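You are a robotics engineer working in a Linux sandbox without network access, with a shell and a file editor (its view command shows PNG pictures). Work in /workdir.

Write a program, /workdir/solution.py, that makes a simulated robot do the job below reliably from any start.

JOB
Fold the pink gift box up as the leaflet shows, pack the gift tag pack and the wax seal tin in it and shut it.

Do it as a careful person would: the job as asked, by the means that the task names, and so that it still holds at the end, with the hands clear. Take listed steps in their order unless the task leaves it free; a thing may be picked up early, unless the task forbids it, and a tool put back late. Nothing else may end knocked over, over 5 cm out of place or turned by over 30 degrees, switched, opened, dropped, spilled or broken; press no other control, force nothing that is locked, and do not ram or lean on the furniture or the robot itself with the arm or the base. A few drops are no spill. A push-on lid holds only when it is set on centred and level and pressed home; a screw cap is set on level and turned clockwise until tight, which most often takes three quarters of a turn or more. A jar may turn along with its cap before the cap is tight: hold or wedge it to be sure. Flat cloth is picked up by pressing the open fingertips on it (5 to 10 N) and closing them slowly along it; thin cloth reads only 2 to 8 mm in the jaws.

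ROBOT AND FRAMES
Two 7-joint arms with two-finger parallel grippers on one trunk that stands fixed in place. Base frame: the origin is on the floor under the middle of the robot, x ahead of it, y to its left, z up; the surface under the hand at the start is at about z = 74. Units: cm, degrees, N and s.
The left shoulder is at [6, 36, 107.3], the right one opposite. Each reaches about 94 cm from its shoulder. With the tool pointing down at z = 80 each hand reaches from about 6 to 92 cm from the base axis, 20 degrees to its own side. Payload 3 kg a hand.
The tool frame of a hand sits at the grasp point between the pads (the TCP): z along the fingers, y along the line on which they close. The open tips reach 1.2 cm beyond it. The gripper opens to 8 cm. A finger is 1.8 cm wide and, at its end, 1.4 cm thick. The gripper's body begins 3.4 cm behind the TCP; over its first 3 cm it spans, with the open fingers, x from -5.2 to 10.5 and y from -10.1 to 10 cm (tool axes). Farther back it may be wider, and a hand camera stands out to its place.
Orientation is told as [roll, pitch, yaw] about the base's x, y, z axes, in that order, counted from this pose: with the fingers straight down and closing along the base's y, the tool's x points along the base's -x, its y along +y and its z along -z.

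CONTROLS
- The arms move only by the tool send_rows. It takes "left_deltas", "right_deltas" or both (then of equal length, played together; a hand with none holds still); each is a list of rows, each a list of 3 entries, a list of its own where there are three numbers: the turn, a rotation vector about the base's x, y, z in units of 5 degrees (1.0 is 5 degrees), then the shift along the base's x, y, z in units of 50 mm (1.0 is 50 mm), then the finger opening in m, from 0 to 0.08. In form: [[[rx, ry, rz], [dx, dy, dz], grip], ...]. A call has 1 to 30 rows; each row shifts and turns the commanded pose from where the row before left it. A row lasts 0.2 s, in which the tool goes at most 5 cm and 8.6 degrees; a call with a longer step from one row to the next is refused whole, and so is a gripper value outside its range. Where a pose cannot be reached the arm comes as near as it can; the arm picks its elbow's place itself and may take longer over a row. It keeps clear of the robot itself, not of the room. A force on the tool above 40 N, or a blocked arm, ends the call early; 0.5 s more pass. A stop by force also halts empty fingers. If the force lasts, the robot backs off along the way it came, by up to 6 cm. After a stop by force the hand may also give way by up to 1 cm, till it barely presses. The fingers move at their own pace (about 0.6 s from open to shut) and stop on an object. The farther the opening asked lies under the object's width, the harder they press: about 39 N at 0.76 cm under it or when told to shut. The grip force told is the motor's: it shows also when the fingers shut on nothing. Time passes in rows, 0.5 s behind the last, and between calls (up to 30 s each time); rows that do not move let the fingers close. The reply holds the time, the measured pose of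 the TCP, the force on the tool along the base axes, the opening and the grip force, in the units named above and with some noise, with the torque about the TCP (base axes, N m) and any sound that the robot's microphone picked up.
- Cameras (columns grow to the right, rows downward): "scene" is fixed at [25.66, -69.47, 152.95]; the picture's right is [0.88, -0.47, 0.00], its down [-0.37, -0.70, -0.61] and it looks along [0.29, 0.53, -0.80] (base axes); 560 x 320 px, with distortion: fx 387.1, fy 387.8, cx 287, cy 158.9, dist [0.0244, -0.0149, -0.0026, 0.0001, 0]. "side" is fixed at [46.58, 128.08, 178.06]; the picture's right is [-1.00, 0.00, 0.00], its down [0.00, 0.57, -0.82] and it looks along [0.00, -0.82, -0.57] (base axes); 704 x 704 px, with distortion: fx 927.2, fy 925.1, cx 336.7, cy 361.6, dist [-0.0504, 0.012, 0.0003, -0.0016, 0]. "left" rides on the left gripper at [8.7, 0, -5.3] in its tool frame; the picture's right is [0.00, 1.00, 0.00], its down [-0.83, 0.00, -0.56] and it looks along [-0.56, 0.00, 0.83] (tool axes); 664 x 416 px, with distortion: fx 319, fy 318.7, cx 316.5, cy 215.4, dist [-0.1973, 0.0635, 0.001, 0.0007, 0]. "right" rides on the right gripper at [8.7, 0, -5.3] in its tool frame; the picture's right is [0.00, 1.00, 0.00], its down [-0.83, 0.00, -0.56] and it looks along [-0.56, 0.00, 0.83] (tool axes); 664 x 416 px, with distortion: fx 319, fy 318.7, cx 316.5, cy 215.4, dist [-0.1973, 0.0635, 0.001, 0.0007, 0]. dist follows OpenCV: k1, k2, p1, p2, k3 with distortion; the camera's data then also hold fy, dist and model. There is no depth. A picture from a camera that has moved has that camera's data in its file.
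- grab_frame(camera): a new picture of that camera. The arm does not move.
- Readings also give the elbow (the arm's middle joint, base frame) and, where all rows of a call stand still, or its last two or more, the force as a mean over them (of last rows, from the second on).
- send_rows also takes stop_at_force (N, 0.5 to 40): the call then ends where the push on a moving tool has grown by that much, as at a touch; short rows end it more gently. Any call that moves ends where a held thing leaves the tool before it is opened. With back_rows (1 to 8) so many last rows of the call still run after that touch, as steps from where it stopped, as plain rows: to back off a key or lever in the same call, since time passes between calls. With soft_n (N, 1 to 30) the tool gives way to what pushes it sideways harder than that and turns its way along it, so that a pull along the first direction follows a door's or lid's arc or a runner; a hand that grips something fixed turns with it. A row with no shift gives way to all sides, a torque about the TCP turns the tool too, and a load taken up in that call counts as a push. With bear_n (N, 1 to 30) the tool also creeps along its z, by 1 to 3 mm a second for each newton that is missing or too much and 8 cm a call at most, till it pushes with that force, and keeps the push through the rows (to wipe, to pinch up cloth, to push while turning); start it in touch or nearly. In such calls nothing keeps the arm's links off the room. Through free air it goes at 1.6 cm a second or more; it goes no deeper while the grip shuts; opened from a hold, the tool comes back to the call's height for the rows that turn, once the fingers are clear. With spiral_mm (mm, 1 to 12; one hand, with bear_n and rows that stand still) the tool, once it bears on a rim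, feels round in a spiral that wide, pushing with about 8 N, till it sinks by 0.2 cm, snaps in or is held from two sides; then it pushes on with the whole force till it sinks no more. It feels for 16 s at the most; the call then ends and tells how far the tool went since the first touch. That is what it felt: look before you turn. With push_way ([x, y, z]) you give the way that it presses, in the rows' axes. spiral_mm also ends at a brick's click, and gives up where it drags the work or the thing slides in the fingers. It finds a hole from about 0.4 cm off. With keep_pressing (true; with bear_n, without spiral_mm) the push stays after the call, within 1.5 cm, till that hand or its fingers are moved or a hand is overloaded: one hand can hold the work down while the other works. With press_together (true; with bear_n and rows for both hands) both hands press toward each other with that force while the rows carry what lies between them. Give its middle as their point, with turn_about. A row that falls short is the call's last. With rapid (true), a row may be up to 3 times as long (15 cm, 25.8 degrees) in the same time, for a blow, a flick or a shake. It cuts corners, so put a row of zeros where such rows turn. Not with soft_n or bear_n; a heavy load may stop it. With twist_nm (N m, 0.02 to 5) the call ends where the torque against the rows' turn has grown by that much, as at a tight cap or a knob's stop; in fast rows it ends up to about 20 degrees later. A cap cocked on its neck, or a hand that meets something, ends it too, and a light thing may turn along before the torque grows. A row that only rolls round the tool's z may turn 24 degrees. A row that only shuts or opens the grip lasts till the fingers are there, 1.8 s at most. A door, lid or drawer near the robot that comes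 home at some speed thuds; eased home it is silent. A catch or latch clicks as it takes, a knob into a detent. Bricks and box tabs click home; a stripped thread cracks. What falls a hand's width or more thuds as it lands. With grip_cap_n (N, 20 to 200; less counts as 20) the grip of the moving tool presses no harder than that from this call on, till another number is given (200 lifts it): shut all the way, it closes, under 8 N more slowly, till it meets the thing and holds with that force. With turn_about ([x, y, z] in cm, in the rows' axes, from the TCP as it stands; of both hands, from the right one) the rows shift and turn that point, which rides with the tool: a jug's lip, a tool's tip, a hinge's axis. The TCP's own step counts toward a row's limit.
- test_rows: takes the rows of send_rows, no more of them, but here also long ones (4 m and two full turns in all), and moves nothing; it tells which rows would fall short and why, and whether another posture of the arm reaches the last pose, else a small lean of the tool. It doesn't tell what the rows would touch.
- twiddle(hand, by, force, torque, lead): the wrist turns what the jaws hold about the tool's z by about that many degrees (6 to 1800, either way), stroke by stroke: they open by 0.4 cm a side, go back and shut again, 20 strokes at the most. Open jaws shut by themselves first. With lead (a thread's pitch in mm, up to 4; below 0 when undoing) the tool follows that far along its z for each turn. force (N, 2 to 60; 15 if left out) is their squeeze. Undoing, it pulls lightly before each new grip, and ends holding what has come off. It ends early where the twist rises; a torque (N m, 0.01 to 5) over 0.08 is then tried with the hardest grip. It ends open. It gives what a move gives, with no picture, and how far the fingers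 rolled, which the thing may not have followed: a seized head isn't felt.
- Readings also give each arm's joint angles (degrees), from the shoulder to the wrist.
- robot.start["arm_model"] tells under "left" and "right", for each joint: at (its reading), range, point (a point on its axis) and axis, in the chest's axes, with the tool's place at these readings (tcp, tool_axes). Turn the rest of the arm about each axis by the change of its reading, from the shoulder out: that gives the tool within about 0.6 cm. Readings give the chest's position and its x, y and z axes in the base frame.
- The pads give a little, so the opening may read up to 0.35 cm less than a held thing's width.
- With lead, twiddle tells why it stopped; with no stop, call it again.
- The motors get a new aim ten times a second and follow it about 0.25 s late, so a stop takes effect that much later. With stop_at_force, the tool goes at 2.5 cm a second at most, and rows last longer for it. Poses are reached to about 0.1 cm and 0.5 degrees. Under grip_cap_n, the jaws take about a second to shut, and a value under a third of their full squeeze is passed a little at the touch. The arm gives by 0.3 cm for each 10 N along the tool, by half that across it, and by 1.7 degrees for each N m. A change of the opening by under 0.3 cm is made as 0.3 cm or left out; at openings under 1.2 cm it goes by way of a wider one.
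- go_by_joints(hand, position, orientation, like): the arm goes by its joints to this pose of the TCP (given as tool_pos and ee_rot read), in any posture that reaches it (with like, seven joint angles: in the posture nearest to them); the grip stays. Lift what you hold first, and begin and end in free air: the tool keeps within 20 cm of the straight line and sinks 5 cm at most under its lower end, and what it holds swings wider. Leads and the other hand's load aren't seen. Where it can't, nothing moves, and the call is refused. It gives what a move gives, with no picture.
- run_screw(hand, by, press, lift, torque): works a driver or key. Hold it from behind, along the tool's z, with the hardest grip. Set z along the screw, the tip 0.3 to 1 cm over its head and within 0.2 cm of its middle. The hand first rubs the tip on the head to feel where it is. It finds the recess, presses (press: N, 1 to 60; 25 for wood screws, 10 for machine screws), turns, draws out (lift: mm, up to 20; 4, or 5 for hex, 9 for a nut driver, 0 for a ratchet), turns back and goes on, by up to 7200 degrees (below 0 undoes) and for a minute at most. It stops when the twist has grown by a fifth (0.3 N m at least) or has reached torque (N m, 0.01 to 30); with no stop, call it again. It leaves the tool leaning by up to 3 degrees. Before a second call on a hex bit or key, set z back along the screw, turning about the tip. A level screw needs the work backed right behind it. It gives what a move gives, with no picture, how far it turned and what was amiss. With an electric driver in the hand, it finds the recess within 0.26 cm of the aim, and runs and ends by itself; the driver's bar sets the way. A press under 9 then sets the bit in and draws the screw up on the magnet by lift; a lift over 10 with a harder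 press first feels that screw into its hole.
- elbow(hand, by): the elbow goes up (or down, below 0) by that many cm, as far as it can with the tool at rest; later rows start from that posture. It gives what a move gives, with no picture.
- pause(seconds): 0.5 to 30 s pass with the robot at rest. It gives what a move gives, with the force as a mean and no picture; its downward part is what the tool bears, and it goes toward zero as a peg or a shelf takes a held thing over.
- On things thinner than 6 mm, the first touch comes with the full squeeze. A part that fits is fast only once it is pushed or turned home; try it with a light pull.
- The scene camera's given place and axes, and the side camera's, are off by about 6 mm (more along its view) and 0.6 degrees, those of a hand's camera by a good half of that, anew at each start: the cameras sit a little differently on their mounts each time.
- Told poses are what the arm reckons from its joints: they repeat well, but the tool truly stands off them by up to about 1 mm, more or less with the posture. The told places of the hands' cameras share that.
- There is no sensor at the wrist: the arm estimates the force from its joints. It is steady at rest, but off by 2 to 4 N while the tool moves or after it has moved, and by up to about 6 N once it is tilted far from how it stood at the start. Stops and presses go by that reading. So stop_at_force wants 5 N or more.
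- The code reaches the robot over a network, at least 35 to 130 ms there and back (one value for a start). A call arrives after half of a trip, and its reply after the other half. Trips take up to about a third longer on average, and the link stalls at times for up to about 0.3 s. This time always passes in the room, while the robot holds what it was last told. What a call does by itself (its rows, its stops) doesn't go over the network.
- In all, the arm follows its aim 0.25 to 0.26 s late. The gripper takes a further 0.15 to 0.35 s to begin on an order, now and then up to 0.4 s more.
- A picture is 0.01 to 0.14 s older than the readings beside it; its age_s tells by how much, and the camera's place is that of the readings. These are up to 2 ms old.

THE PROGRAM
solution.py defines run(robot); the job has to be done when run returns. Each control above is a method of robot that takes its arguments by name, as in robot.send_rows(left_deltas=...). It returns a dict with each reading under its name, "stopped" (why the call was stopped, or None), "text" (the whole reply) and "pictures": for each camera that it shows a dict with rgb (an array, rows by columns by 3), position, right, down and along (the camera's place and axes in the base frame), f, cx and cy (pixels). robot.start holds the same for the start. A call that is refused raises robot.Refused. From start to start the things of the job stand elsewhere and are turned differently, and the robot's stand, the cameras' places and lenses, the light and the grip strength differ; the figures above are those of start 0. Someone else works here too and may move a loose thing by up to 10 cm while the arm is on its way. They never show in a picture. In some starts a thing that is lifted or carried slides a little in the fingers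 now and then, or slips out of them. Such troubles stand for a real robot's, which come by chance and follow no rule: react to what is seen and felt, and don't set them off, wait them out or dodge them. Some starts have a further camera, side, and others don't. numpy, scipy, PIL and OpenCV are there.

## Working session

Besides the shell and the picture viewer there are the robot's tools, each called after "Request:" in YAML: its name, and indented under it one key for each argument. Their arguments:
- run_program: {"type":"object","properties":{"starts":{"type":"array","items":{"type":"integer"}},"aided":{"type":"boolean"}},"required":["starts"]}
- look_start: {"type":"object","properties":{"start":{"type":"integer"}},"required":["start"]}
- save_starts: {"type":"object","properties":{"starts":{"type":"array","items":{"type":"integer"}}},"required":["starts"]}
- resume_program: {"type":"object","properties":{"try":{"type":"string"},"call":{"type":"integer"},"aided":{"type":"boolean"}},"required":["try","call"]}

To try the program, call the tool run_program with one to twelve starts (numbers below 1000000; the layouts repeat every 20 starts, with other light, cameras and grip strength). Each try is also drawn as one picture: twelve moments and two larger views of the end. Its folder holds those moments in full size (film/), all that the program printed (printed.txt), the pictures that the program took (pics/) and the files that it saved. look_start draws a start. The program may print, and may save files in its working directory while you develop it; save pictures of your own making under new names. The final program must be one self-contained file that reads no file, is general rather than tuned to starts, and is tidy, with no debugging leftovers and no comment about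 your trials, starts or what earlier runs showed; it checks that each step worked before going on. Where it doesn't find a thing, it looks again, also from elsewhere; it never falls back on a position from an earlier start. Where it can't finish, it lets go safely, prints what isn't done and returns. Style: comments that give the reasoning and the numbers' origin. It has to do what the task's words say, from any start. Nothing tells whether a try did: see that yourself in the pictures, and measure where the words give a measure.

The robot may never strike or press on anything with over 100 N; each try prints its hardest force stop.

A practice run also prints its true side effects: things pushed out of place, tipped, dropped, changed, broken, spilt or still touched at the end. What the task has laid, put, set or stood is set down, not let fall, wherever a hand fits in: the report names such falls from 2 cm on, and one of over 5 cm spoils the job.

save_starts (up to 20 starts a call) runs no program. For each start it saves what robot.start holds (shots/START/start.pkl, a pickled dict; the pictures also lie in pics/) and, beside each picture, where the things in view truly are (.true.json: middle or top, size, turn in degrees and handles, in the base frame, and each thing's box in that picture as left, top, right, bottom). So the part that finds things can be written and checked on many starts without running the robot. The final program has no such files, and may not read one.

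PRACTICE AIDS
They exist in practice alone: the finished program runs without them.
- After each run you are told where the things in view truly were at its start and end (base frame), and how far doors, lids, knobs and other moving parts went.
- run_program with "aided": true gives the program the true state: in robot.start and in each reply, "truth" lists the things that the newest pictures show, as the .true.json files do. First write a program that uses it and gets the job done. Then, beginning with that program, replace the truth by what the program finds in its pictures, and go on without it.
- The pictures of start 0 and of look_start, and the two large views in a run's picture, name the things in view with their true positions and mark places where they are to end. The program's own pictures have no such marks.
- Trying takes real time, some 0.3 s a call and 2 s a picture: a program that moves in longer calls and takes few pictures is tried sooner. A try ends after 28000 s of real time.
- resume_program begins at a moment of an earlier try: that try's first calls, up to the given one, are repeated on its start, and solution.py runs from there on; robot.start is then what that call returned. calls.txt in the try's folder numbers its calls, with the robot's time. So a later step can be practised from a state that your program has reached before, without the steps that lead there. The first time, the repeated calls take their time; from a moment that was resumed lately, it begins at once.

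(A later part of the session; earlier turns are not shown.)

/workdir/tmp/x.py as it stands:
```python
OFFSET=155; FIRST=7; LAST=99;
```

```bash
cd /workdir && ls && wc -l src/*.py && cat mk.sh rs.sh && cat src/a_rig.py
```

```text
e.py
fake.py
fk.sh
jl.py
kin.py
lib0.py
lib1.py
lib2.py
mk.sh
mont.py
old
pics
rs.sh
runs
shots
solution.py
src
start0
tmp
vis.py
  180 src/a_rig.py
   62 src/b_model.py
    0 src/c_vision.py
  292 src/d_fold.py
  328 src/f_main.py
   59 src/z_dbg.py
  921 total
cat src/[a-f]_*.py kin.py src/z_dbg.py "$@" > solution.py
# sh rs.sh OFFSET FIRST LAST [extra python]
echo "OFFSET=$1; FIRST=$2; LAST=$3; $4" > tmp/x.py; sh mk.sh tmp/x.py
"""Folds the pink gift box from its flat blank, packs the tag pack and the wax seal tin, and shuts it.

Units are cm, degrees and N. The box's own frame has its origin under the middle of the box floor, u across the box,
v towards its front wall and h up from the table. The blank is brought to lie with its front towards the robot's
left, so the left hand works the front and the right hand the back. One hand always holds the card while the other
folds it. Card springs back by about two fifths of a bend, so each crease is bent well past its final angle.
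After each step a hand camera looks at the box, and a jointed model is fitted to its outline. That gives both the
box's place for the next step and the angles that tell whether the last one worked.
"""
import re
from collections import namedtuple

import cv2
import numpy as np
from scipy import ndimage, optimize
from scipy.spatial.transform import Rotation


def vec(*values):
    return np.array(values, float)


def sin(degrees):
    return np.sin(np.radians(degrees))


def cos(degrees):
    return np.cos(np.radians(degrees))


def turn(axis, degrees):
    return Rotation.from_euler(axis, degrees, degrees=True).as_matrix()


def spin(axis, degrees):
    return Rotation.from_rotvec(degrees * np.asarray(axis, float), degrees=True).as_matrix()


def wrap(degrees, period=360):
    return (degrees + period / 2) % period - period / 2


# ----------------------------------------------------------------------------------------------------- the robot

HANDS = FRONT, BACK = "left", "right"
TABLE = 74.0
UP = vec(0, 0, 1)
DOWN = np.diag([-1.0, 1.0, -1.0])    # tool axes with the fingers down, closing along y (or v)
TO_FRONT = turn("z", -90) @ DOWN     # closing along u, the hand's camera towards the box's front
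TO_BACK = turn("z", 90) @ DOWN       # closing along u, the camera towards its back
TIP, FINGER, HALF_PAD = 1.25, 1.35, 0.9   # a fingertip's reach beyond the TCP, its thickness and half its width

Pose = namedtuple("Pose", "pos rot grip", defaults=(None, None, None))   # None: as it is


class Hitch(Exception):
    """A move was stopped or did not feel right. The step is looked at and tried again."""


class GiveUp(Exception):
    """A step could not be done."""


class Rig:
    """Turns absolute poses into the robot's relative rows, and so keeps track of what each hand was last told."""

    def __init__(self, robot):
        self.robot, self.reply, self.clicks = robot, robot.start, 0
        self.told = {hand: self.measured(hand) for hand in HANDS}

    def measured(self, hand):
        rot = Rotation.from_euler("xyz", self.reply[hand + "_ee_rot"], degrees=True).as_matrix() @ DOWN
        return Pose(vec(*self.reply[hand + "_tool_pos"]), rot, np.clip(self.reply[hand + "_opening"], 0, 8))

    def force(self, hand):
        return vec(*self.reply[hand + "_contact_force"])

    def resync(self, hand):
        self.told[hand] = self.measured(hand)._replace(grip=self.told[hand].grip)

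    def play(self, paths, step=4.8, carrying=False, **options):
        """Runs each hand through its poses, the hands in step. Returns False if a touch ended it, as was asked."""
        rows, poses = {hand: [] for hand in paths}, {hand: [] for hand in paths}
        for k in range(max(map(len, paths.values()))):
            legs = {}
            for hand, path in paths.items():
                old = self.told[hand]
                new = Pose(*(o if n is None else n for o, n in zip(old, path[min(k, len(path) - 1)])))
                legs[hand] = old, Rotation.from_matrix(new.rot @ old.rot.T).as_rotvec(degrees=True), new.pos - old.pos
                self.told[hand] = new
            # A row may turn 8.6 degrees and shift 5 cm; its units are 5 degrees, 5 cm and metres.
            n = int(np.ceil(max(max(np.linalg.norm(r) / 8.4, np.linalg.norm(d) / step, 1) for _, r, d in legs.values())))
            for hand, (old, r, d) in legs.items():
                grip = float(self.told[hand].grip)
                rows[hand] += [[(r / n / 5).tolist(), (d / n / 5).tolist(), grip / 100]] * n
                poses[hand] += [Pose(old.pos + d * i / n, spin(r, i / n) @ old.rot, grip) for i in range(1, n + 1)]
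        for first in range(0, max(map(len, rows.values())), 30):
            self.reply = self.robot.send_rows(**{h + "_deltas": r[first:first + 30] for h, r in rows.items()}, **options)
            self.clicks += self.reply["text"].count("click")
            why = self.reply["stopped"]
            if not why:
                continue
            for hand in paths:
                self.resync(hand)
            if "left the tool" in why and not carrying:
                # The jaws' hold on springy card comes and goes, which the robot takes for a lost thing.
                row = re.search(r"row (\d+)", why)
                rest = first + (int(row.group(1)) - 1 if row else 0)
                return self.play({hand: poses[hand][rest:] for hand in paths}, **options)
            if "stop_at_force" in options:
                return False
            raise Hitch(why.split(";")[0])
        return True

    def move(self, hand, *path, **options):
        return self.play({hand: path}, **options)

    def shift(self, hand, by, **options):
        return self.move(hand, Pose(self.told[hand].pos + by), **options)

    def grip(self, hand, opening, **options):
        self.move(hand, Pose(grip=opening), **options)

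    def travel(self, paths):
        """A move that ends in free air. Pressing leaves the robot's own aim about 1 cm under the hand, and a stop
        leaves it unknown; in free air the hand is at its aim, so here the difference shows and is taken out."""
        self.play(paths)
        aims = {hand: [self.told[hand]] for hand in paths
                if np.linalg.norm(self.measured(hand).pos - self.told[hand].pos) > 0.2}
        for hand in aims:
            self.resync(hand)
        if aims:
            self.play(aims)

    def rise(self, heights):
        """Takes hands straight up until the fingertips are at least so high over the table."""
        self.travel({hand: [Pose(vec(*self.told[hand].pos[:2], max(self.told[hand].pos[2], TABLE + TIP + height)))]
                     for hand, height in heights.items()})

    def elbows_out(self, hands, like):
        """The arms choose their elbows' places and over time draw them in, where the forearms are in each other's
        way. An elbow that is swung out shows in the second joint; `like` is such a posture for the pose at hand."""
        for hand in hands:
            if self.reply[hand + "_joint angles"][1] < like[1] - 12:
                pose = self.told[hand]
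                angles = Rotation.from_matrix(pose.rot @ DOWN).as_euler("xyz", degrees=True)
                try:
                    self.reply = self.robot.go_by_joints(hand=hand, position=pose.pos.tolist(),
                                                         orientation=angles.tolist(), like=like)
                except self.robot.Refused:
                    continue
                self.resync(hand)

    def wait(self, seconds):
        self.reply = self.robot.pause(seconds=seconds)

    def picture(self, camera):
        return self.robot.grab_frame(camera=camera)["pictures"][camera]


class Frame:
    """A frame on the table. A mirrored one has v reversed, for the same work with the hands' parts swapped."""

    def __init__(self, x=0.0, y=0.0, yaw=0.0, mirrored=False):
        self.x, self.y, self.yaw, self.origin = x, y, yaw, vec(x, y, TABLE)
        self.flip = np.diag([1.0, -1.0 if mirrored else 1.0, 1.0])
        self.axes = turn("z", yaw) @ self.flip
        self.front, self.back = (BACK, FRONT) if mirrored else (FRONT, BACK)

    def world(self, point):
        return self.origin + np.asarray(point, float) @ self.axes.T

    def local(self, point):
        return (point - self.origin) @ self.axes

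    def pose(self, point, rot, grip=None, at=(0, 0, TIP)):
        """The pose that puts the tool's point `at` (between the fingertips if not given) on a point of this frame."""
        return Pose(self.world(vec(*point) - rot @ at), self.axes @ rot @ self.flip, grip)
```

```bash
cd /workdir && cat src/b_model.py && cat src/f_main.py
```

```text
# ----------------------------------------------------------------------------------------------------- the blank

# Measured on the flat blank. Creases are taken as hinges in the middle of the card.
CARD = 0.3
HALF_U, HALF_V, EAR_V = 8.15, 7.65, 7.33       # the creases round the floor, and those of the ears
WALL, WALL_TOP, BACK_WALL, LID = 4.35, 0.6, 4.3, 14.3
WING_U, WING, FLAP_V, FLAP = 7.75, 3.55, -26.25, 3.6
RIM = 4.62                                     # the finished front wall's height

Panel = namedtuple("Panel", "parent hinge out outline")


def across(u0, v0, u1, v1):
    return [(-u0, v0), (u0, v0), (u1, v1), (-u1, v1)]


def blank_panels():
    """Each panel with its parent, a point of its crease, the way it points while flat and its (convex) outline."""
    panels = {
        "floor": Panel(None, (0, 0), (0, 1), across(HALF_U, -HALF_V, HALF_U, HALF_V)),
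        "front wall": Panel("floor", (0, HALF_V), (0, 1), across(8.35, HALF_V, 8.35, 12.0)),
        "wall top": Panel("front wall", (0, 12.0), (0, 1), across(7.95, 12.0, 7.95, 12.6)),
        "inner wall": Panel("wall top", (0, 12.6), (0, 1), across(7.95, 12.6, 7.65, 16.7)),
        "back wall": Panel("floor", (0, -HALF_V), (0, -1), across(8.3, -HALF_V, 8.3, -11.95)),
        "lid": Panel("back wall", (0, -11.95), (0, -1), across(WING_U, -11.95, WING_U, FLAP_V)),
        "flap": Panel("lid", (0, FLAP_V), (0, -1), across(7.25, FLAP_V, 6.1, FLAP_V - FLAP)),
    }
    for s in (1, -1):
        for name, parent, hinge, out, outline in (
                ("side", "floor", (HALF_U, 0), (1, 0), [(HALF_U, -EAR_V), (12.5, -EAR_V), (12.5, EAR_V), (HALF_U, EAR_V)]),
                ("front ear", ("side", s), (0, EAR_V), (0, 1),
                 [(8.5, EAR_V), (12.35, EAR_V), (12.35, 10.8), (11.4, 12.8), (8.5, 12.8)]),
                ("back ear", ("side", s), (0, -EAR_V), (0, -1),
                 [(8.5, -EAR_V), (12.35, -EAR_V), (12.35, -10.4), (11.4, -12.45), (8.5, -12.45)]),
                ("tab", "inner wall", (0, 16.7), (0, 1), [(2.65, 16.7), (6.35, 16.7), (6.2, 17.05), (2.8, 17.05)]),
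                ("wing", "lid", (WING_U, 0), (1, 0),
                 [(WING_U, -12.7), (8.8, -13.1), (10.0, -14.4), (11.3, -16.6), (11.3, -24.4), (WING_U, -25.7)])):
            panels[name, s] = Panel(parent, vec(*hinge) * (s, 1), vec(*out) * (s, 1), np.multiply(outline, (s, 1)))
    return panels


PANELS = blank_panels()


def slabs(angles):
    """The panels' corners in the box's frame, each as [underside, top side], with the creases at these angles."""
    placed, corners = {None: (np.eye(3), np.zeros(3))}, []
    for name, panel in PANELS.items():
        rot, shift = placed[panel.parent]
        if angles[name]:
            hinge, own = vec(*panel.hinge, CARD / 2), spin((panel.out[1], -panel.out[0], 0), angles[name])
            rot, shift = rot @ own, shift + rot @ (hinge - own @ hinge)
        placed[name] = rot, shift
        corners.append(np.array([[(u, v, h) for u, v in panel.outline] for h in (0, CARD)]) @ rot.T + shift)
    return corners


def edge_points(corners, spacing):
    return np.vstack([np.linspace(a, b, int(np.linalg.norm(b - a) / spacing) + 2)
                      for slab in corners for side in slab for a, b in zip(side, np.roll(side, 1, axis=0))])


# ------------------------------------------------------------------------------------------------------- the job

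Item = namedtuple("Item", "name width length parking place yaw")
ITEM_HEIGHT = 1.7
# In the box the pack lies across at the back and the tin before it, 1 cm clear of each other and of the flap's way.
ITEMS = (Item("gift tag pack", 5.2, 9.0, (42, 41), (0, -3.1), 0),
         Item("wax seal tin", 4.8, 4.8, (54, 39), (0, 2.9), -90))
SIDES = (1, -1)
# Joint angles for the two looking poses with the elbow swung out by about 40 degrees (worked out from the arm model).
SURVEY_POSTURE, LOOK_POSTURE = [-60, 31, 88, 105, -18, 95, 35], [-82, 43, 101, 151, -54, 54, -30]
STRIP = ("front wall", "wall top", "inner wall")


class Job:
    def __init__(self, robot):
        self.rig = Rig(robot)
        self.box, self.angles = None, dict.fromkeys(PANELS, 0.0)
        self.items, self.room = {}, None
        self.mounts = {hand: np.zeros(6) for hand in HANDS}
        self.work_x = 42.0

    # Looking

    def view(self, hand):
        return View(self.rig.picture(hand), self.mounts[hand])

    def survey(self, *loose):
        """Both cameras look down from 45 cm, and between them see all of the table that the work needs."""
        rig = self.rig
        rig.rise(dict.fromkeys(HANDS, 12))
        rig.travel({hand: [Pose(vec(53.5, y, 110), turn("y", 24) @ DOWN, 8)] for hand, y in zip(HANDS, (20, -24))})
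        rig.elbows_out(HANDS, SURVEY_POSTURE)
        views = [self.view(hand) for hand in HANDS]
        self.locate(views, loose)
        return views

    def look(self, *loose):
        """Looks at the box from over its front, with the back hand out of sight behind the lid."""
        rig, box = self.rig, self.box
        paths = {}
        for hand, pose in (FRONT, box.pose((0, 9, 18), TO_FRONT, 8)), (BACK, box.pose((0, -35, 16), TO_BACK)):
            paths[hand] = [Pose(vec(*rig.told[hand].pos[:2], max(rig.told[hand].pos[2], TABLE + 12))), pose]
        rig.travel(paths)
        rig.elbows_out(HANDS, LOOK_POSTURE)
        views = [self.view(FRONT)]
        self.locate(views, loose)
        return views

    def look_from_side(self, u=-13, height=14, yaw=0):
        self.rig.travel({FRONT: [self.box.pose((u, 0, height), turn("z", yaw) @ DOWN, 8)]})
        return self.view(FRONT)

    def calibrate(self):
        views = self.look() + [self.look_from_side(-6, 18), self.look_from_side(0, 18, -90), self.look_from_side(4, 18, -170)]
        self.locate(views, ())
        self.look()

    # Trying

    def back_off(self):
        """Lets go of the card, if a hand has it, and takes both hands up."""
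        rig = self.rig
        for hand in HANDS:
            for _ in range(3):
                try:
                    rig.resync(hand)
                    if rig.told[hand].grip < 3 and rig.measured(hand).grip > 0.1:
                        rig.grip(hand, 3.5)
                    rig.rise({hand: 12})
                    break
                except Hitch:
                    continue

    def step(self, what, act, look, done, tries=4):
        """Does a step and looks at the result, until it is seen to be done."""
        for _ in range(tries):
            try:
                act()
            except Hitch as hitch:
                print(f"{what}: {hitch}")
                self.back_off()
            look()
            if done():
                return
        raise GiveUp(what)

    def standing(self, *names, least=68):
        return all(self.angles[name] >= least for name in names)

    # The loose things

    def hover_over(self, item):
        """Looks at an item from just over it, last thing before the grasp, since it may have been moved."""
        rig = self.rig
        for _ in range(5):
            spot = self.items[item]
            rot = turn("z", self.grasp_yaw(item, spot)) @ DOWN
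            rig.rise({FRONT: 9})
            rig.travel({FRONT: [Pose(spot.world((0, 0, 11)), rot, 8)]})
            seen = self.find_item(item, [self.view(FRONT)])
            if seen is None:
                self.search(item)
                continue
            self.items[item] = seen
            if np.linalg.norm(seen.origin - spot.origin) < 2.5:
                return seen
        raise Hitch(f"the {item.name} is not where it can be seen from close by")

    def grasp_yaw(self, item, spot):
        if item.length > item.width:
            return wrap(spot.yaw + 45, 180) - 45
        return -90 if self.in_box(spot, 2) else -45

    def in_box(self, spot, margin=0.0):
        u, v, _ = self.box.local(spot.origin)
        return abs(u) < HALF_U + margin and abs(v) < HALF_V + margin

    def carry(self, item, route, floor):
        """Picks an item up and takes it along `route` (x, y, the height of its underside, the hand's yaw) to set it
        down on a surface `floor` over the table. It is kept low, so that it falls little if it slips."""
        rig = self.rig
        spot = self.hover_over(item)
        rot = turn("z", self.grasp_yaw(item, spot)) @ DOWN
        base = CARD if self.in_box(spot) else 0
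        grasp = TIP + 0.25                       # the fingertips 2.5 mm over what the item lies on
        rig.move(FRONT, Pose(spot.world((0, 0, base + 8)), rot, item.width + (1.2 if base else 2.6)),
                 Pose(spot.world((0, 0, base + grasp + 2.2))))
        if not rig.move(FRONT, Pose(spot.world((0, 0, base + grasp))), stop_at_force=12):
            raise Hitch(f"a finger met something on its way down to the {item.name}")
        rig.grip(FRONT, 0, grip_cap_n=25)
        try:
            if abs(rig.measured(FRONT).grip - item.width + 0.1) > 0.6:
                raise Hitch(f"the jaws do not hold the {item.name} across")
            path = [Pose(vec(x, y, TABLE + height + grasp), turn("z", yaw) @ DOWN) for x, y, height, yaw in route]
            lift = max(route[0][2], RIM + 0.6 if base else 0)
            rig.move(FRONT, Pose(spot.world((0, 0, lift + grasp))), *path, Pose(vec(*route[-1][:2], TABLE + floor + grasp + 2)),
                     step=3, carrying=True)
        finally:
            if rig.measured(FRONT).grip > 2:
                rig.move(FRONT, Pose(vec(*rig.told[FRONT].pos[:2], TABLE + floor + grasp)), stop_at_force=9)
                rig.grip(FRONT, min(8, rig.measured(FRONT).grip + 0.9))
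                self.items[item] = Frame(*rig.told[FRONT].pos[:2], route[-1][3])
            rig.rise({FRONT: 9})

    def search(self, item):
        """Looks for an item from higher up, then over the whole table."""
        rig, spot = self.rig, self.items[item]
        rig.travel({FRONT: [Pose(vec(*rig.told[FRONT].pos[:2], TABLE + 26)), Pose(spot.world((0, 0, 28)) - (6, 0, 0), DOWN, 8)]})
        seen = self.find_item(item, [self.view(FRONT)]) or self.find_item(item, self.survey())
        if seen is None:
            raise GiveUp(f"finding the {item.name}")
        self.items[item] = seen

    def park(self, item):
        """The items lie where the blank has to go, so they wait at the far left."""
        def look():
            self.items[item] = self.find_item(item, [self.view(FRONT)]) or self.items[item]

        self.step(f"setting the {item.name} aside", lambda: self.carry(item, [(*item.parking, 2.4, item.yaw / 2)], 0), look,
                  lambda: self.items[item].y > 35, tries=5)

    def pack(self, item):
        def act():
            box, high = self.box, RIM + 0.6
            route = [(0, 15, 2.4), (0, 14, high), (*item.place, high)]
            if self.in_box(self.items[item], 3):
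                route = route[-1:]
            self.carry(item, [(*box.world((u, v, 0))[:2], height, box.yaw + item.yaw) for u, v, height in route], CARD)

        def look():
            self.items[item] = self.find_item(item, self.look()) or self.items[item]

        def done():
            return np.abs(self.box.local(self.items[item].origin)[:2] - item.place).max() < 1.2

        self.step(f"packing the {item.name}", act, look, done, tries=5)

    # The steps, in the leaflet's order

    def get_ready(self):
        rig = self.rig
        views = self.survey()
        for item in ITEMS:
            self.items[item] = self.find_item(item, views)
        for item in ITEMS:
            self.park(item)
        self.survey()

    def first_side(self):
        """The side nearer to the robot is folded where the blank lies, and is then the handle to move it by."""
        s = -1 if abs(self.box.yaw) < 90 else 1

        def act():
            yaw = wrap(self.box.yaw, 180)
            upright = Frame(self.box.x, self.box.y, yaw, mirrored=yaw < 0)
            fold_side(self.rig, upright, s if abs(wrap(self.box.yaw - yaw)) < 90 else -s, self.angles["side", s])

        self.step("folding the first side up", act, lambda: self.survey(("side", s)), lambda: self.standing(("side", s)))

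    def turn_to_work(self):
        rig, s = self.rig, max(SIDES, key=lambda s: self.angles["side", s])
        goal = Frame(self.work_x, 3)

        def act():
            box = self.box
            hand_yaw = wrap(box.yaw, 180) + 90
            stroke = [frame for frame in self.plan(goal) if -5 < hand_yaw + wrap(frame.yaw - box.yaw) < 190]
            rig.travel({FRONT: [Pose(vec(45, 38, 105), TO_FRONT)], BACK: [Pose(rig.told[BACK].pos, TO_BACK)]})
            on_wall = pinch_side(rig, box, BACK, s, 0, turn("z", hand_yaw - box.yaw) @ DOWN)
            rig.move(BACK, *map(on_wall, stroke), step=2)
            release(rig, BACK)
            rig.travel({BACK: [Pose(rig.told[BACK].pos + 8 * UP, TO_BACK)]})
            self.box = stroke[-1]

        self.step("bringing the blank between the hands", act, self.survey, lambda: self.near(goal), tries=5)
        self.calibrate()

    def plan(self, goal):
        box = self.box
        return [Frame(*p) for p in np.linspace((box.x, box.y, box.yaw), (goal.x, goal.y, goal.yaw), 16)[1:]]

    def near(self, goal):
        return np.linalg.norm(self.box.origin - goal.origin) < 2.5 and abs(wrap(self.box.yaw - goal.yaw)) < 6

    def second_side(self):
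        s = min(SIDES, key=lambda s: self.angles["side", s])
        self.step("folding the second side up", lambda: fold_side(self.rig, self.box, s, self.angles["side", s]),
                  lambda: self.look(("side", s)), lambda: self.standing(("side", s)))

    def front_ears(self):
        rig, ears = self.rig, [("front ear", s) for s in SIDES]

        def act():
            box = self.box
            for s in SIDES:
                if not self.standing(("front ear", s), least=30):
                    rig.travel({FRONT: [box.pose((8 * s, 12, 8), TO_FRONT, 4.5)]})
                    pinch_side(rig, box, BACK, s, -6.5, TO_BACK, 4)
                    fold_ear(rig, box, FRONT, s, 1)
                    release(rig, BACK)

        self.step("folding the front ears in", act, lambda: self.look(*ears), lambda: self.standing(*ears, least=30))

    def front_wall(self):
        def act():
            lift_front(self.rig, self.box, raised=self.angles["front wall"] + self.angles["wall top"] / 2 > 5)

        self.step("folding the front wall up", act, lambda: self.look(*STRIP), lambda: self.standing("front wall", least=35))

    def inner_wall(self):
        self.step("creasing the inner wall", lambda: crease_inner_wall(self.rig, self.box, [self.angles[n] for n in STRIP]),
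                  lambda: self.look(*STRIP), lambda: self.standing("inner wall", least=35))

    def lock_front(self):
        def act():
            roll_front(self.rig, self.box, sprung=self.angles["wall top"] + self.angles["inner wall"] > 82)

        self.step("locking the inner wall", act, lambda: self.look(*STRIP), lambda: self.standing("front wall", least=80))

    def back_ears(self):
        rig, ears = self.rig, [("back ear", s) for s in SIDES]

        def act():
            box, rot = self.box, lean(-7, TO_FRONT)
            rig.travel({FRONT: [box.pose((0, 7.35, 8), rot, 0)], BACK: [box.pose((0, -13, 8), TO_BACK, 4.5)]})
            press(rig, box, FRONT, (0, 7.35, RIM), rot, 0, 20)
            for s in SIDES:
                if not self.standing(("back ear", s), least=30):
                    fold_ear(rig, box, BACK, s, -1)

        self.step("folding the back ears in", act, lambda: self.look(*ears), lambda: self.standing(*ears, least=30))

    def move_along(self):
        """Brings the lid between the hands."""
        rig, goal = self.rig, Frame(self.work_x + 1, 19)

        def act():
            on_wall = pinch_side(rig, self.box, FRONT, 1, 3, TO_FRONT)
            rig.move(FRONT, on_wall(goal), step=2)
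            release(rig, FRONT)
            self.box = goal

        self.step("moving the box along", act, self.look, lambda: self.near(goal))

    def lid_flaps(self):
        rig, wings = self.rig, [("wing", s) for s in SIDES]

        def act():
            box = self.box
            rig.travel({FRONT: [box.pose((0, -16, 9), lean(-7, TO_FRONT), 3)], BACK: [box.pose((9, -29, 8), TO_BACK, 0)]})
            hold_flat(rig, box, FRONT, 0, -16, 3)
            for s in SIDES:
                if not self.standing(("wing", s), least=80):
                    rig.travel({BACK: [box.pose((9.5 * s, -27, 6.5), TO_BACK)]})
                    fold_over(rig, BACK, Flap(box, (WING_U * s, -24.2), (s, 0), WING, TO_BACK), self.angles["wing", s], 170)
                    rig.travel({BACK: [box.pose((9.5 * s, -27, 6.5), TO_BACK)]})
            # The flap is bent less, so that it springs against the front wall from inside and holds the lid.
            if not self.standing("flap", least=50):
                rig.travel({BACK: [box.pose((4.7, -33, 6.5), TO_BACK), box.pose((4.7, -33, 6.5), DOWN)]})
                fold_over(rig, BACK, Flap(box, (4.7, FLAP_V), (0, -1), FLAP, DOWN), self.angles["flap"], 125, 15)

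        self.step("folding the lid's wings and flap in", act, lambda: self.look(*wings, "flap"),
                  lambda: self.standing(*wings, least=80) and self.standing("flap", least=50))

    def back_wall(self):
        self.step("folding the back wall up", lambda: raise_back(self.rig, self.box, self.angles["flap"]),
                  lambda: self.look("back wall", "lid"), lambda: self.standing("back wall", least=25))

    def pack_both(self):
        for item in ITEMS:
            self.pack(item)

    def shut(self):
        def act():
            shut_lid(self.rig, self.box)
            self.rig.rise({BACK: 12})
            self.rig.wait(3)

        def look():
            self.look("back wall", "lid")
            self.locate([self.look_from_side(-17, 9)], ("lid",))

        self.step("shutting the lid", act, look, lambda: self.angles["back wall"] + self.angles["lid"] > 174)

    STEPS = (get_ready, first_side, turn_to_work, second_side, front_ears, front_wall, inner_wall, lock_front,
             back_ears, move_along, lid_flaps, back_wall, pack_both, shut)
```

```bash
cd /workdir && cat src/d_fold.py
```

```text
# ------------------------------------------------------------------------------------------------------- folding

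def lean(degrees, rot=DOWN):
    """Leans a hand's wrist towards the box's back (or, below zero, towards its front)."""
    return turn("x", degrees) @ rot


def way(angle):
    """The direction from the box's back over its top to its front, in which the back wall and the lid swing."""
    return vec(0, -cos(angle), sin(angle))


def press(rig, box, hand, point, rot, opening, force, at=(0, 0, TIP)):
    """Presses fingertips on a point of the card and keeps the push while the other hand works. A hard touch can
    trip the force limit, so the last millimetres are slow, and a trip only starts the press anew."""
    for last in (False, False, True):
        try:
            rig.move(hand, *[box.pose(vec(*point) + over * UP, rot, opening, at) for over in (1.8, 0.9, 0.45, 0.2, 0.05, -0.1)])
            rig.move(hand, *[Pose()] * 5, bear_n=force, keep_pressing=True, push_way=[0, 0, -1])
            break
        except Hitch:
            if last:
                raise
    rig.resync(hand)
    tip = box.local(rig.told[hand].pos + rig.told[hand].rot @ at)
    if abs(tip[2] - point[2]) > 0.6:
        raise Hitch("the holding hand did not meet the card where it should be")


def hold_flat(rig, box, hand, u, v, opening):
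    """Pins a flat panel. 27 N gives about 13 N of friction; the lean keeps the two wrists apart."""
    rot = lean(-7, TO_FRONT) if hand == box.front else lean(7, TO_BACK)
    rig.travel({hand: [box.pose((u, v, 6.5), rot, opening)]})
    press(rig, box, hand, (u, v, CARD), rot, opening, 27)


class Flap:
    """A flap that lies flat, and the poses of the shut fingers that fold it. They work with the outer face of a
    fingertip, the only flat side it has; places are given for the lower edge of that face."""

    def __init__(self, box, hinge, out, length, rot):
        self.box, self.hinge, self.out, self.length, self.rot = box, vec(*hinge, 0), vec(*out, 0), length, rot
        self.corner = vec(0, 0, TIP) - FINGER * np.round(self.out @ rot)

    def at(self, out, height, tilt=0):
        rot = spin(np.cross(UP, self.out), tilt) @ self.rot
        return self.box.pose(self.hinge + out * self.out + height * UP, rot, 0, self.corner)

    def edge(self, angle, push, below=0.0, tilt=0):
        """Against the free edge of the flap at this angle, pushed in by `push`."""
        return self.at(self.length * cos(angle) + CARD / 2 * sin(angle) - push,
                       max(0, self.length * sin(angle) - below), tilt)

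    def face(self, angle, radius, tilt=0):
        """Against the underside of the flap at this angle."""
        return self.at(radius * cos(angle) + CARD / 2 * sin(angle),
                       radius * sin(angle) + CARD / 2 * (1 - cos(angle)), tilt)


def feel_edge(rig, hand, flap):
    """Finds the flap's edge by touch and moves `flap` there. False if the finger went under it instead."""
    on, beyond = flap.length - 1.8, flap.length + 0.7
    # The card's top gives the height: the fingertip has to pass the table by a hair to meet a 3 mm edge.
    rig.move(hand, *[flap.at(on, height) for height in (2, 1, 0.6, 0.4, 0.25, 0.1, -0.05)])
    low = rig.measured(hand).pos[2] - TABLE - TIP - 0.18
    start = flap.at(beyond, low)
    rig.move(hand, flap.at(on, 1.2), flap.at(beyond + 0.3, 1.2), flap.at(beyond + 0.3, low + 0.3),
             flap.at(beyond, low + 0.15), start)
    miss = start.pos[2] - rig.measured(hand).pos[2]
    if abs(miss) > 0.04:
        rig.shift(hand, miss * UP)
    out = flap.box.axes @ flap.out
    # The force estimate jumps as the arm starts, so only a stop that a second try cannot pass is the edge.
    for attempt in range(5):
        gone = (start.pos - rig.measured(hand).pos) @ out
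        if rig.shift(hand, (gone - 1.7) * out, stop_at_force=7, step=0.1):
            return False
        if attempt and (start.pos - rig.measured(hand).pos) @ out - gone < 0.15:
            break
    off = (rig.told[hand].pos - flap.edge(0, 0).pos) @ out + 0.08    # the stop comes 0.8 mm after the touch
    flap.hinge = flap.hinge + off * flap.out + low * UP
    return True


def raise_edge(rig, hand, flap, last):
    """No finger fits under flat card, so its edge is lifted by friction: pushed towards the crease, then along its
    arc. It then rests high enough for a fingertip. The arms give about 1 cm for 22 N, so the push is 13 N."""
    push = 0.6
    if feel_edge(rig, hand, flap):
        rig.move(hand, *[flap.edge(0, share * push) for share in (0.6, 0.9, 0.9)],
                 *[flap.edge(a, push) for a in (1, 3, 6, *range(10, last + 1, 5))])


def fold_over(rig, hand, flap, angle, last, tilt=0):
    """Bends a flap that stands at `angle` over to `last`, lets the crease set and backs off along the same arc."""
    length = flap.length
    rig.travel({hand: [flap.at(length - 1.8 if angle < 10 else length + 0.85, 6.5)]})
    if angle < 10:
        raise_edge(rig, hand, flap, 35)

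    def tilted(a):
        return tilt * np.clip((a - 35) / 55, 0, 1)

    rig.move(hand, *[flap.at(length + 0.85, height) for height in (2.5, 1, 0.4)],
             *[flap.edge(a, 0.15, 0.75, tilted(a)) for a in range(13, 91, 11)],
             *[flap.face(a, length - 1.1, tilted(a)) for a in (*range(100, last - 3, 12), last)])
    rig.wait(3)
    rig.move(hand, *[flap.face(a, length - 0.95, tilted(a)) for a in (145, 120, 90) if a < last],
             flap.at(2.3, length - 1), flap.at(2.3, 6.5))


def fold_side(rig, box, s, angle):
    """Bent to 164 degrees a side wall comes to rest about upright."""
    rig.travel({box.front: [box.pose((-2.2 * s, 4, 8), lean(-7, TO_FRONT), 7)],
                box.back: [box.pose((12 * s, -8, 8), TO_BACK, 0)]})
    hold_flat(rig, box, box.front, -2.2 * s, 4, 7)
    fold_over(rig, box.back, Flap(box, (HALF_U * s, -6.2), (s, 0), WALL, TO_BACK), angle, 164)


def pinch_side(rig, box, hand, s, v, rot, outwards=0):
    """Takes a standing side wall between the fingers. Returns the pose on it, as a function of the box's frame."""
    rot = turn("y", s * outwards) @ rot

    def on_wall(frame, height=2.2, grip=None):
        return frame.pose((s * (HALF_U + height * sin(outwards)), v, height), rot, grip)

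    rig.travel({hand: [on_wall(box, 6.5, 3.5)]})
    rig.move(hand, on_wall(box), step=1.5)
    rig.grip(hand, 0, grip_cap_n=60)
    return on_wall


def release(rig, hand):
    rig.grip(hand, 3.5)
    rig.rise({hand: 6.5})


def fold_ear(rig, box, hand, s, end):
    """Swings the ear at the front (end 1) or back (end -1) of side s round until it almost lies on that side. The
    outer finger pushes it; then the jaws close on ear and side together, so the side takes no load."""
    rot = TO_FRONT if end > 0 else TO_BACK
    side_u, opening, radius, low = HALF_U + 0.1, 4.5, 3.6, 1.5

    def at(angle, height=low, gap=0.0):
        stand_off = CARD / 2 + gap + FINGER / 2 * abs(cos(angle)) + HALF_PAD * abs(sin(angle))
        u = side_u - radius * sin(angle) + stand_off * cos(angle) + FINGER / 2 + opening / 2
        v = EAR_V + radius * cos(angle) + stand_off * sin(angle)
        return box.pose((s * u, end * v, height), rot, opening)

    rig.travel({hand: [at(-35, 6.5, 1.0)]})
    rig.move(hand, at(-35, low, 1.0), *[at(a) for a in range(-30, 151, 15)],
             box.pose((s * (side_u - 0.65), end * 5.0, low), rot))
    rig.grip(hand, 1.8)
    rig.wait(2)
    rig.grip(hand, opening)
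    rig.move(hand, at(150), at(120), at(90), at(75), at(75, 6.5))


def leading(box, v, height, opening, tilt):
    """The front hand, placed by the outer edge of the fingertip that is nearer to the box's back."""
    return box.pose((1.2, v, height), lean(-tilt), opening, (0, -opening / 2 - FINGER, TIP))


def trailing(box, v, height, opening, tilt):
    """The front hand, placed by the inner edge of its other fingertip."""
    return box.pose((1.2, v, height), lean(-tilt), opening, (0, opening / 2, TIP))


def lift_front(rig, box, raised):
    """Swings the front wall, with wall top and inner wall as one strip, upright. It comes to rest half way."""
    rig.travel({FRONT: [box.pose((1.2, 19, 9), DOWN, 0)], BACK: [box.pose((0, -6, 8), lean(7, TO_BACK), 7)]})
    hold_flat(rig, box, BACK, 0, -4.7, 7)
    flap = Flap(box, (1.2, HALF_V), (0, 1), 9.05, DOWN)
    if not raised:
        rig.move(FRONT, flap.at(flap.length - 1.8, 6))
        raise_edge(rig, FRONT, flap, 40)

    def polar(a, radius, tilt):
        """The fingertip reaches 1 cm under the strip's end."""
        return leading(box, flap.hinge[1] + radius * cos(a) - sin(tilt), radius * sin(a) - cos(tilt), 0, tilt)

    rig.move(FRONT, leading(box, 17.5, 4, 0, 0), leading(box, 17.5, 1, 0, 0), leading(box, 17.3, 0.25, 0, 0),
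             polar(8, 8.85, 0), polar(13, 8.75, 3), *[polar(a, 8.75, min(22, a / 2.5)) for a in range(20, 101, 10)])
    rig.wait(1)
    rig.move(FRONT, polar(75, 9.5, 12), polar(55, 11, 20))


def crease_inner_wall(rig, box, angles):
    """Holds the inner wall and bends it by 100 degrees while the front wall goes down again. Unbent, the strip
    would fold at whichever of its three creases gave first."""
    def held(wall, top, inner, grip=None, radius=2.1):
        tip = (vec(0, HALF_V, CARD / 2) + WALL * way(180 - wall) + WALL_TOP * way(180 - wall - top)
               + radius * way(180 - wall - top - inner))
        return box.pose(tip, lean(wall + top + inner - 90), grip)

    start, end = vec(*angles) + (3, 2, 3), vec(3, 14, 103)
    rig.travel({FRONT: [box.pose((0, 17, 13), DOWN, 4), held(*start, 4, 6.5)]})
    rig.move(FRONT, held(*start, 4, 4.5), held(*start))
    rig.grip(FRONT, 0, grip_cap_n=200)
    rig.move(FRONT, *[held(*between) for between in np.linspace(start, end, 13)[1:]])
    rig.wait(2.5)
    rig.move(FRONT, held(20, 8, 65))
    rig.grip(FRONT, 4.2)
    rig.move(FRONT, held(20, 8, 65, radius=7))


def roll_front(rig, box, sprung):
    """Pushes the front wall up, rolls the inner wall over the ears and presses its tabs into the floor's slots."""
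    rig.travel({FRONT: [leading(box, 17, 9, 4.2, 0)], BACK: [box.pose((-3.6, -6, 8), lean(7, TO_BACK), 3.6)]})
    hold_flat(rig, box, BACK, -3.6, -4.9, 3.6)
    if sprung:
        # After a roll that did not lock, the inner wall is bent far enough to pass under the leading finger.
        rig.move(FRONT, trailing(box, 12, 7, 6.5, 25), trailing(box, 12, 2.2, 6.5, 25))
        rig.move(FRONT, *[trailing(box, *p) for p in ((10, 2.6, 6.5, 25), (7.9, 3.5, 6.5, 25), (8, 3.5, 4.2, 22))], step=1.2)
    else:
        over = (13, 4), (11.5, 4.7), (10, 5.5), (8.2, 6.1), (6.4, 6.2), (4.8, 5.8), (3.7, 5.1)
        rig.move(FRONT, leading(box, 16, 4, 4.2, 0), *[leading(box, *p, 4.2, 12) for p in over], step=1.2)
    # One finger has led the inner wall over the top. The other now backs the front wall while the jaws close.
    for p in ((8.6, 3.4, 3.9, 12), (8.4, 2.7, 3.7, 12), (8.1, 2.0, 3.1, 10), (7.9, 1.7, 2.1, 8), (7.8, 1.8, 1.3, 8),
              (7.8, 1.8, 0.5, 4), (7.8, 1.3, 0.5, 2)):
        rig.move(FRONT, trailing(box, *p), trailing(box, *p))
    # Jaws at 0.95 cm, the three layers' thickness, set the tabs over the slots. Tilted by 17 degrees, the hand's
    # palm meets the wall top before the fingertips meet the floor. The two tabs click home at just under 30 N.
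    rig.grip(FRONT, 1.6)
    tilted = turn("y", 17) @ DOWN
    rig.move(FRONT, box.pose((0.2, 7.35, 1.2), tilted))
    rig.grip(FRONT, 0.86)
    rig.wait(0.5)
    rig.clicks = 0
    for height in (0.6, 0.2, 0.0, *np.arange(-0.15, -1, -0.13)):
        rig.move(FRONT, box.pose((0.2, 7.35, height), tilted))
        if rig.clicks > 1 or rig.force(FRONT)[2] > 33:
            break
    rig.grip(FRONT, 3)


def on_lid(wall, lid, radius, behind=0.0):
    """A point of the lid, `radius` from its crease, with the back wall and the lid at these angles."""
    return (vec(0, -HALF_V, CARD / 2) + BACK_WALL * way(wall) + radius * way(wall + lid)
            + behind * way(wall + lid - 90))


def hold_rim(rig, box):
    """Pins the box by the top of its front wall, leaning well out of the way of the lid's flap."""
    rot, at = lean(-40, TO_FRONT), (0.3, 0, TIP)
    rig.travel({FRONT: [box.pose((0, 7.8, 8), rot, 0, at)]})
    press(rig, box, FRONT, (0, 7.8, RIM), rot, 0, 18, at)


def raise_back(rig, box, flap):
    """Lifts the lid by its flap until the back wall stands. Both come to rest leaning back, clear of the opening."""
    def held(wall, lid, bend, grip=None, radius=1.7):
        return box.pose(on_lid(wall, lid, LID) + radius * way(wall + lid + bend), lean(90 - wall - lid - bend), grip)

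    down, up, rest = vec(0, 0, flap), vec(78, 22, 42), vec(42, 12, flap)
    rig.travel({BACK: [box.pose((0, -30, 9), DOWN, 3.5), held(*down, 3.5, 6)]})
    hold_rim(rig, box)
    rig.move(BACK, held(*down))
    rig.grip(BACK, 0, grip_cap_n=200)
    rig.move(BACK, *[held(*between) for between in np.linspace(down, up, 13)[1:]])
    rig.wait(2.5)
    rig.move(BACK, *[held(*between) for between in np.linspace(up, rest, 6)[1:]])
    rig.grip(BACK, 4)
    rig.move(BACK, held(*rest, radius=5.5), box.pose((0, -30, 20), DOWN))


def shut_lid(rig, box):
    """The back hand pushes the lid up and over from behind; the front hand tucks the flap in behind the front wall."""
    def pusher(wall, lid, radius, back=38):
        return box.pose(on_lid(wall, lid, radius, CARD / 2), lean(back, TO_BACK), 0, (-HALF_PAD, 0, TIP))

    def tucker(v, height, tilt=20):
        return box.pose((0, v, height), lean(-tilt, TO_FRONT), 0, (-HALF_PAD, 0, TIP))

    rig.travel({BACK: [box.pose((0, -31, 16), lean(20, TO_BACK), 0), box.pose((0, -27, 7), lean(38, TO_BACK))]})
    hold_rim(rig, box)
    # The fingertip slides outwards on the lid as it goes: its drag brings the back wall up before the lid bends.
    arc = ((15, 2, 9.3), (28, 4, 9.3), (40, 6, 9.3), (50, 8, 9.4), (60, 10, 9.5), (70, 12, 9.6), (80, 15, 9.8),
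           (90, 20, 10), (90, 30, 10.2), (90, 40, 10.4), (90, 50, 10.5), (90, 58, 10.6), (90, 64, 10.7))
    rig.move(BACK, *[pusher(*p) for p in arc], step=1.2)
    rig.travel({FRONT: [Pose(rig.told[FRONT].pos + box.axes @ (0, 0.8, 1.8)), tucker(10, 5.8, 30)]})
    rig.move(BACK, pusher(90, 69, 10.7, 35))
    rig.move(FRONT, tucker(8.6, 5.6), tucker(7.5, 5.4), tucker(5.9, 5.3), step=0.5)
    # At 78 degrees the flap's end is 0.7 cm under the rim, and the front hand can leave.
    rig.move(BACK, pusher(90, 78, 10.7, 32), step=0.5)
    if rig.force(BACK)[2] > 14:
        raise Hitch("the lid is caught on the rim")
    rig.move(FRONT, tucker(9, 5.6), tucker(16, 10))
    rig.move(BACK, pusher(90, 82, 10.7, 10), pusher(90, 86, 10.7, 10), pusher(90, 89.5, 10.7, 10), step=0.5)
    rig.wait(3)
```

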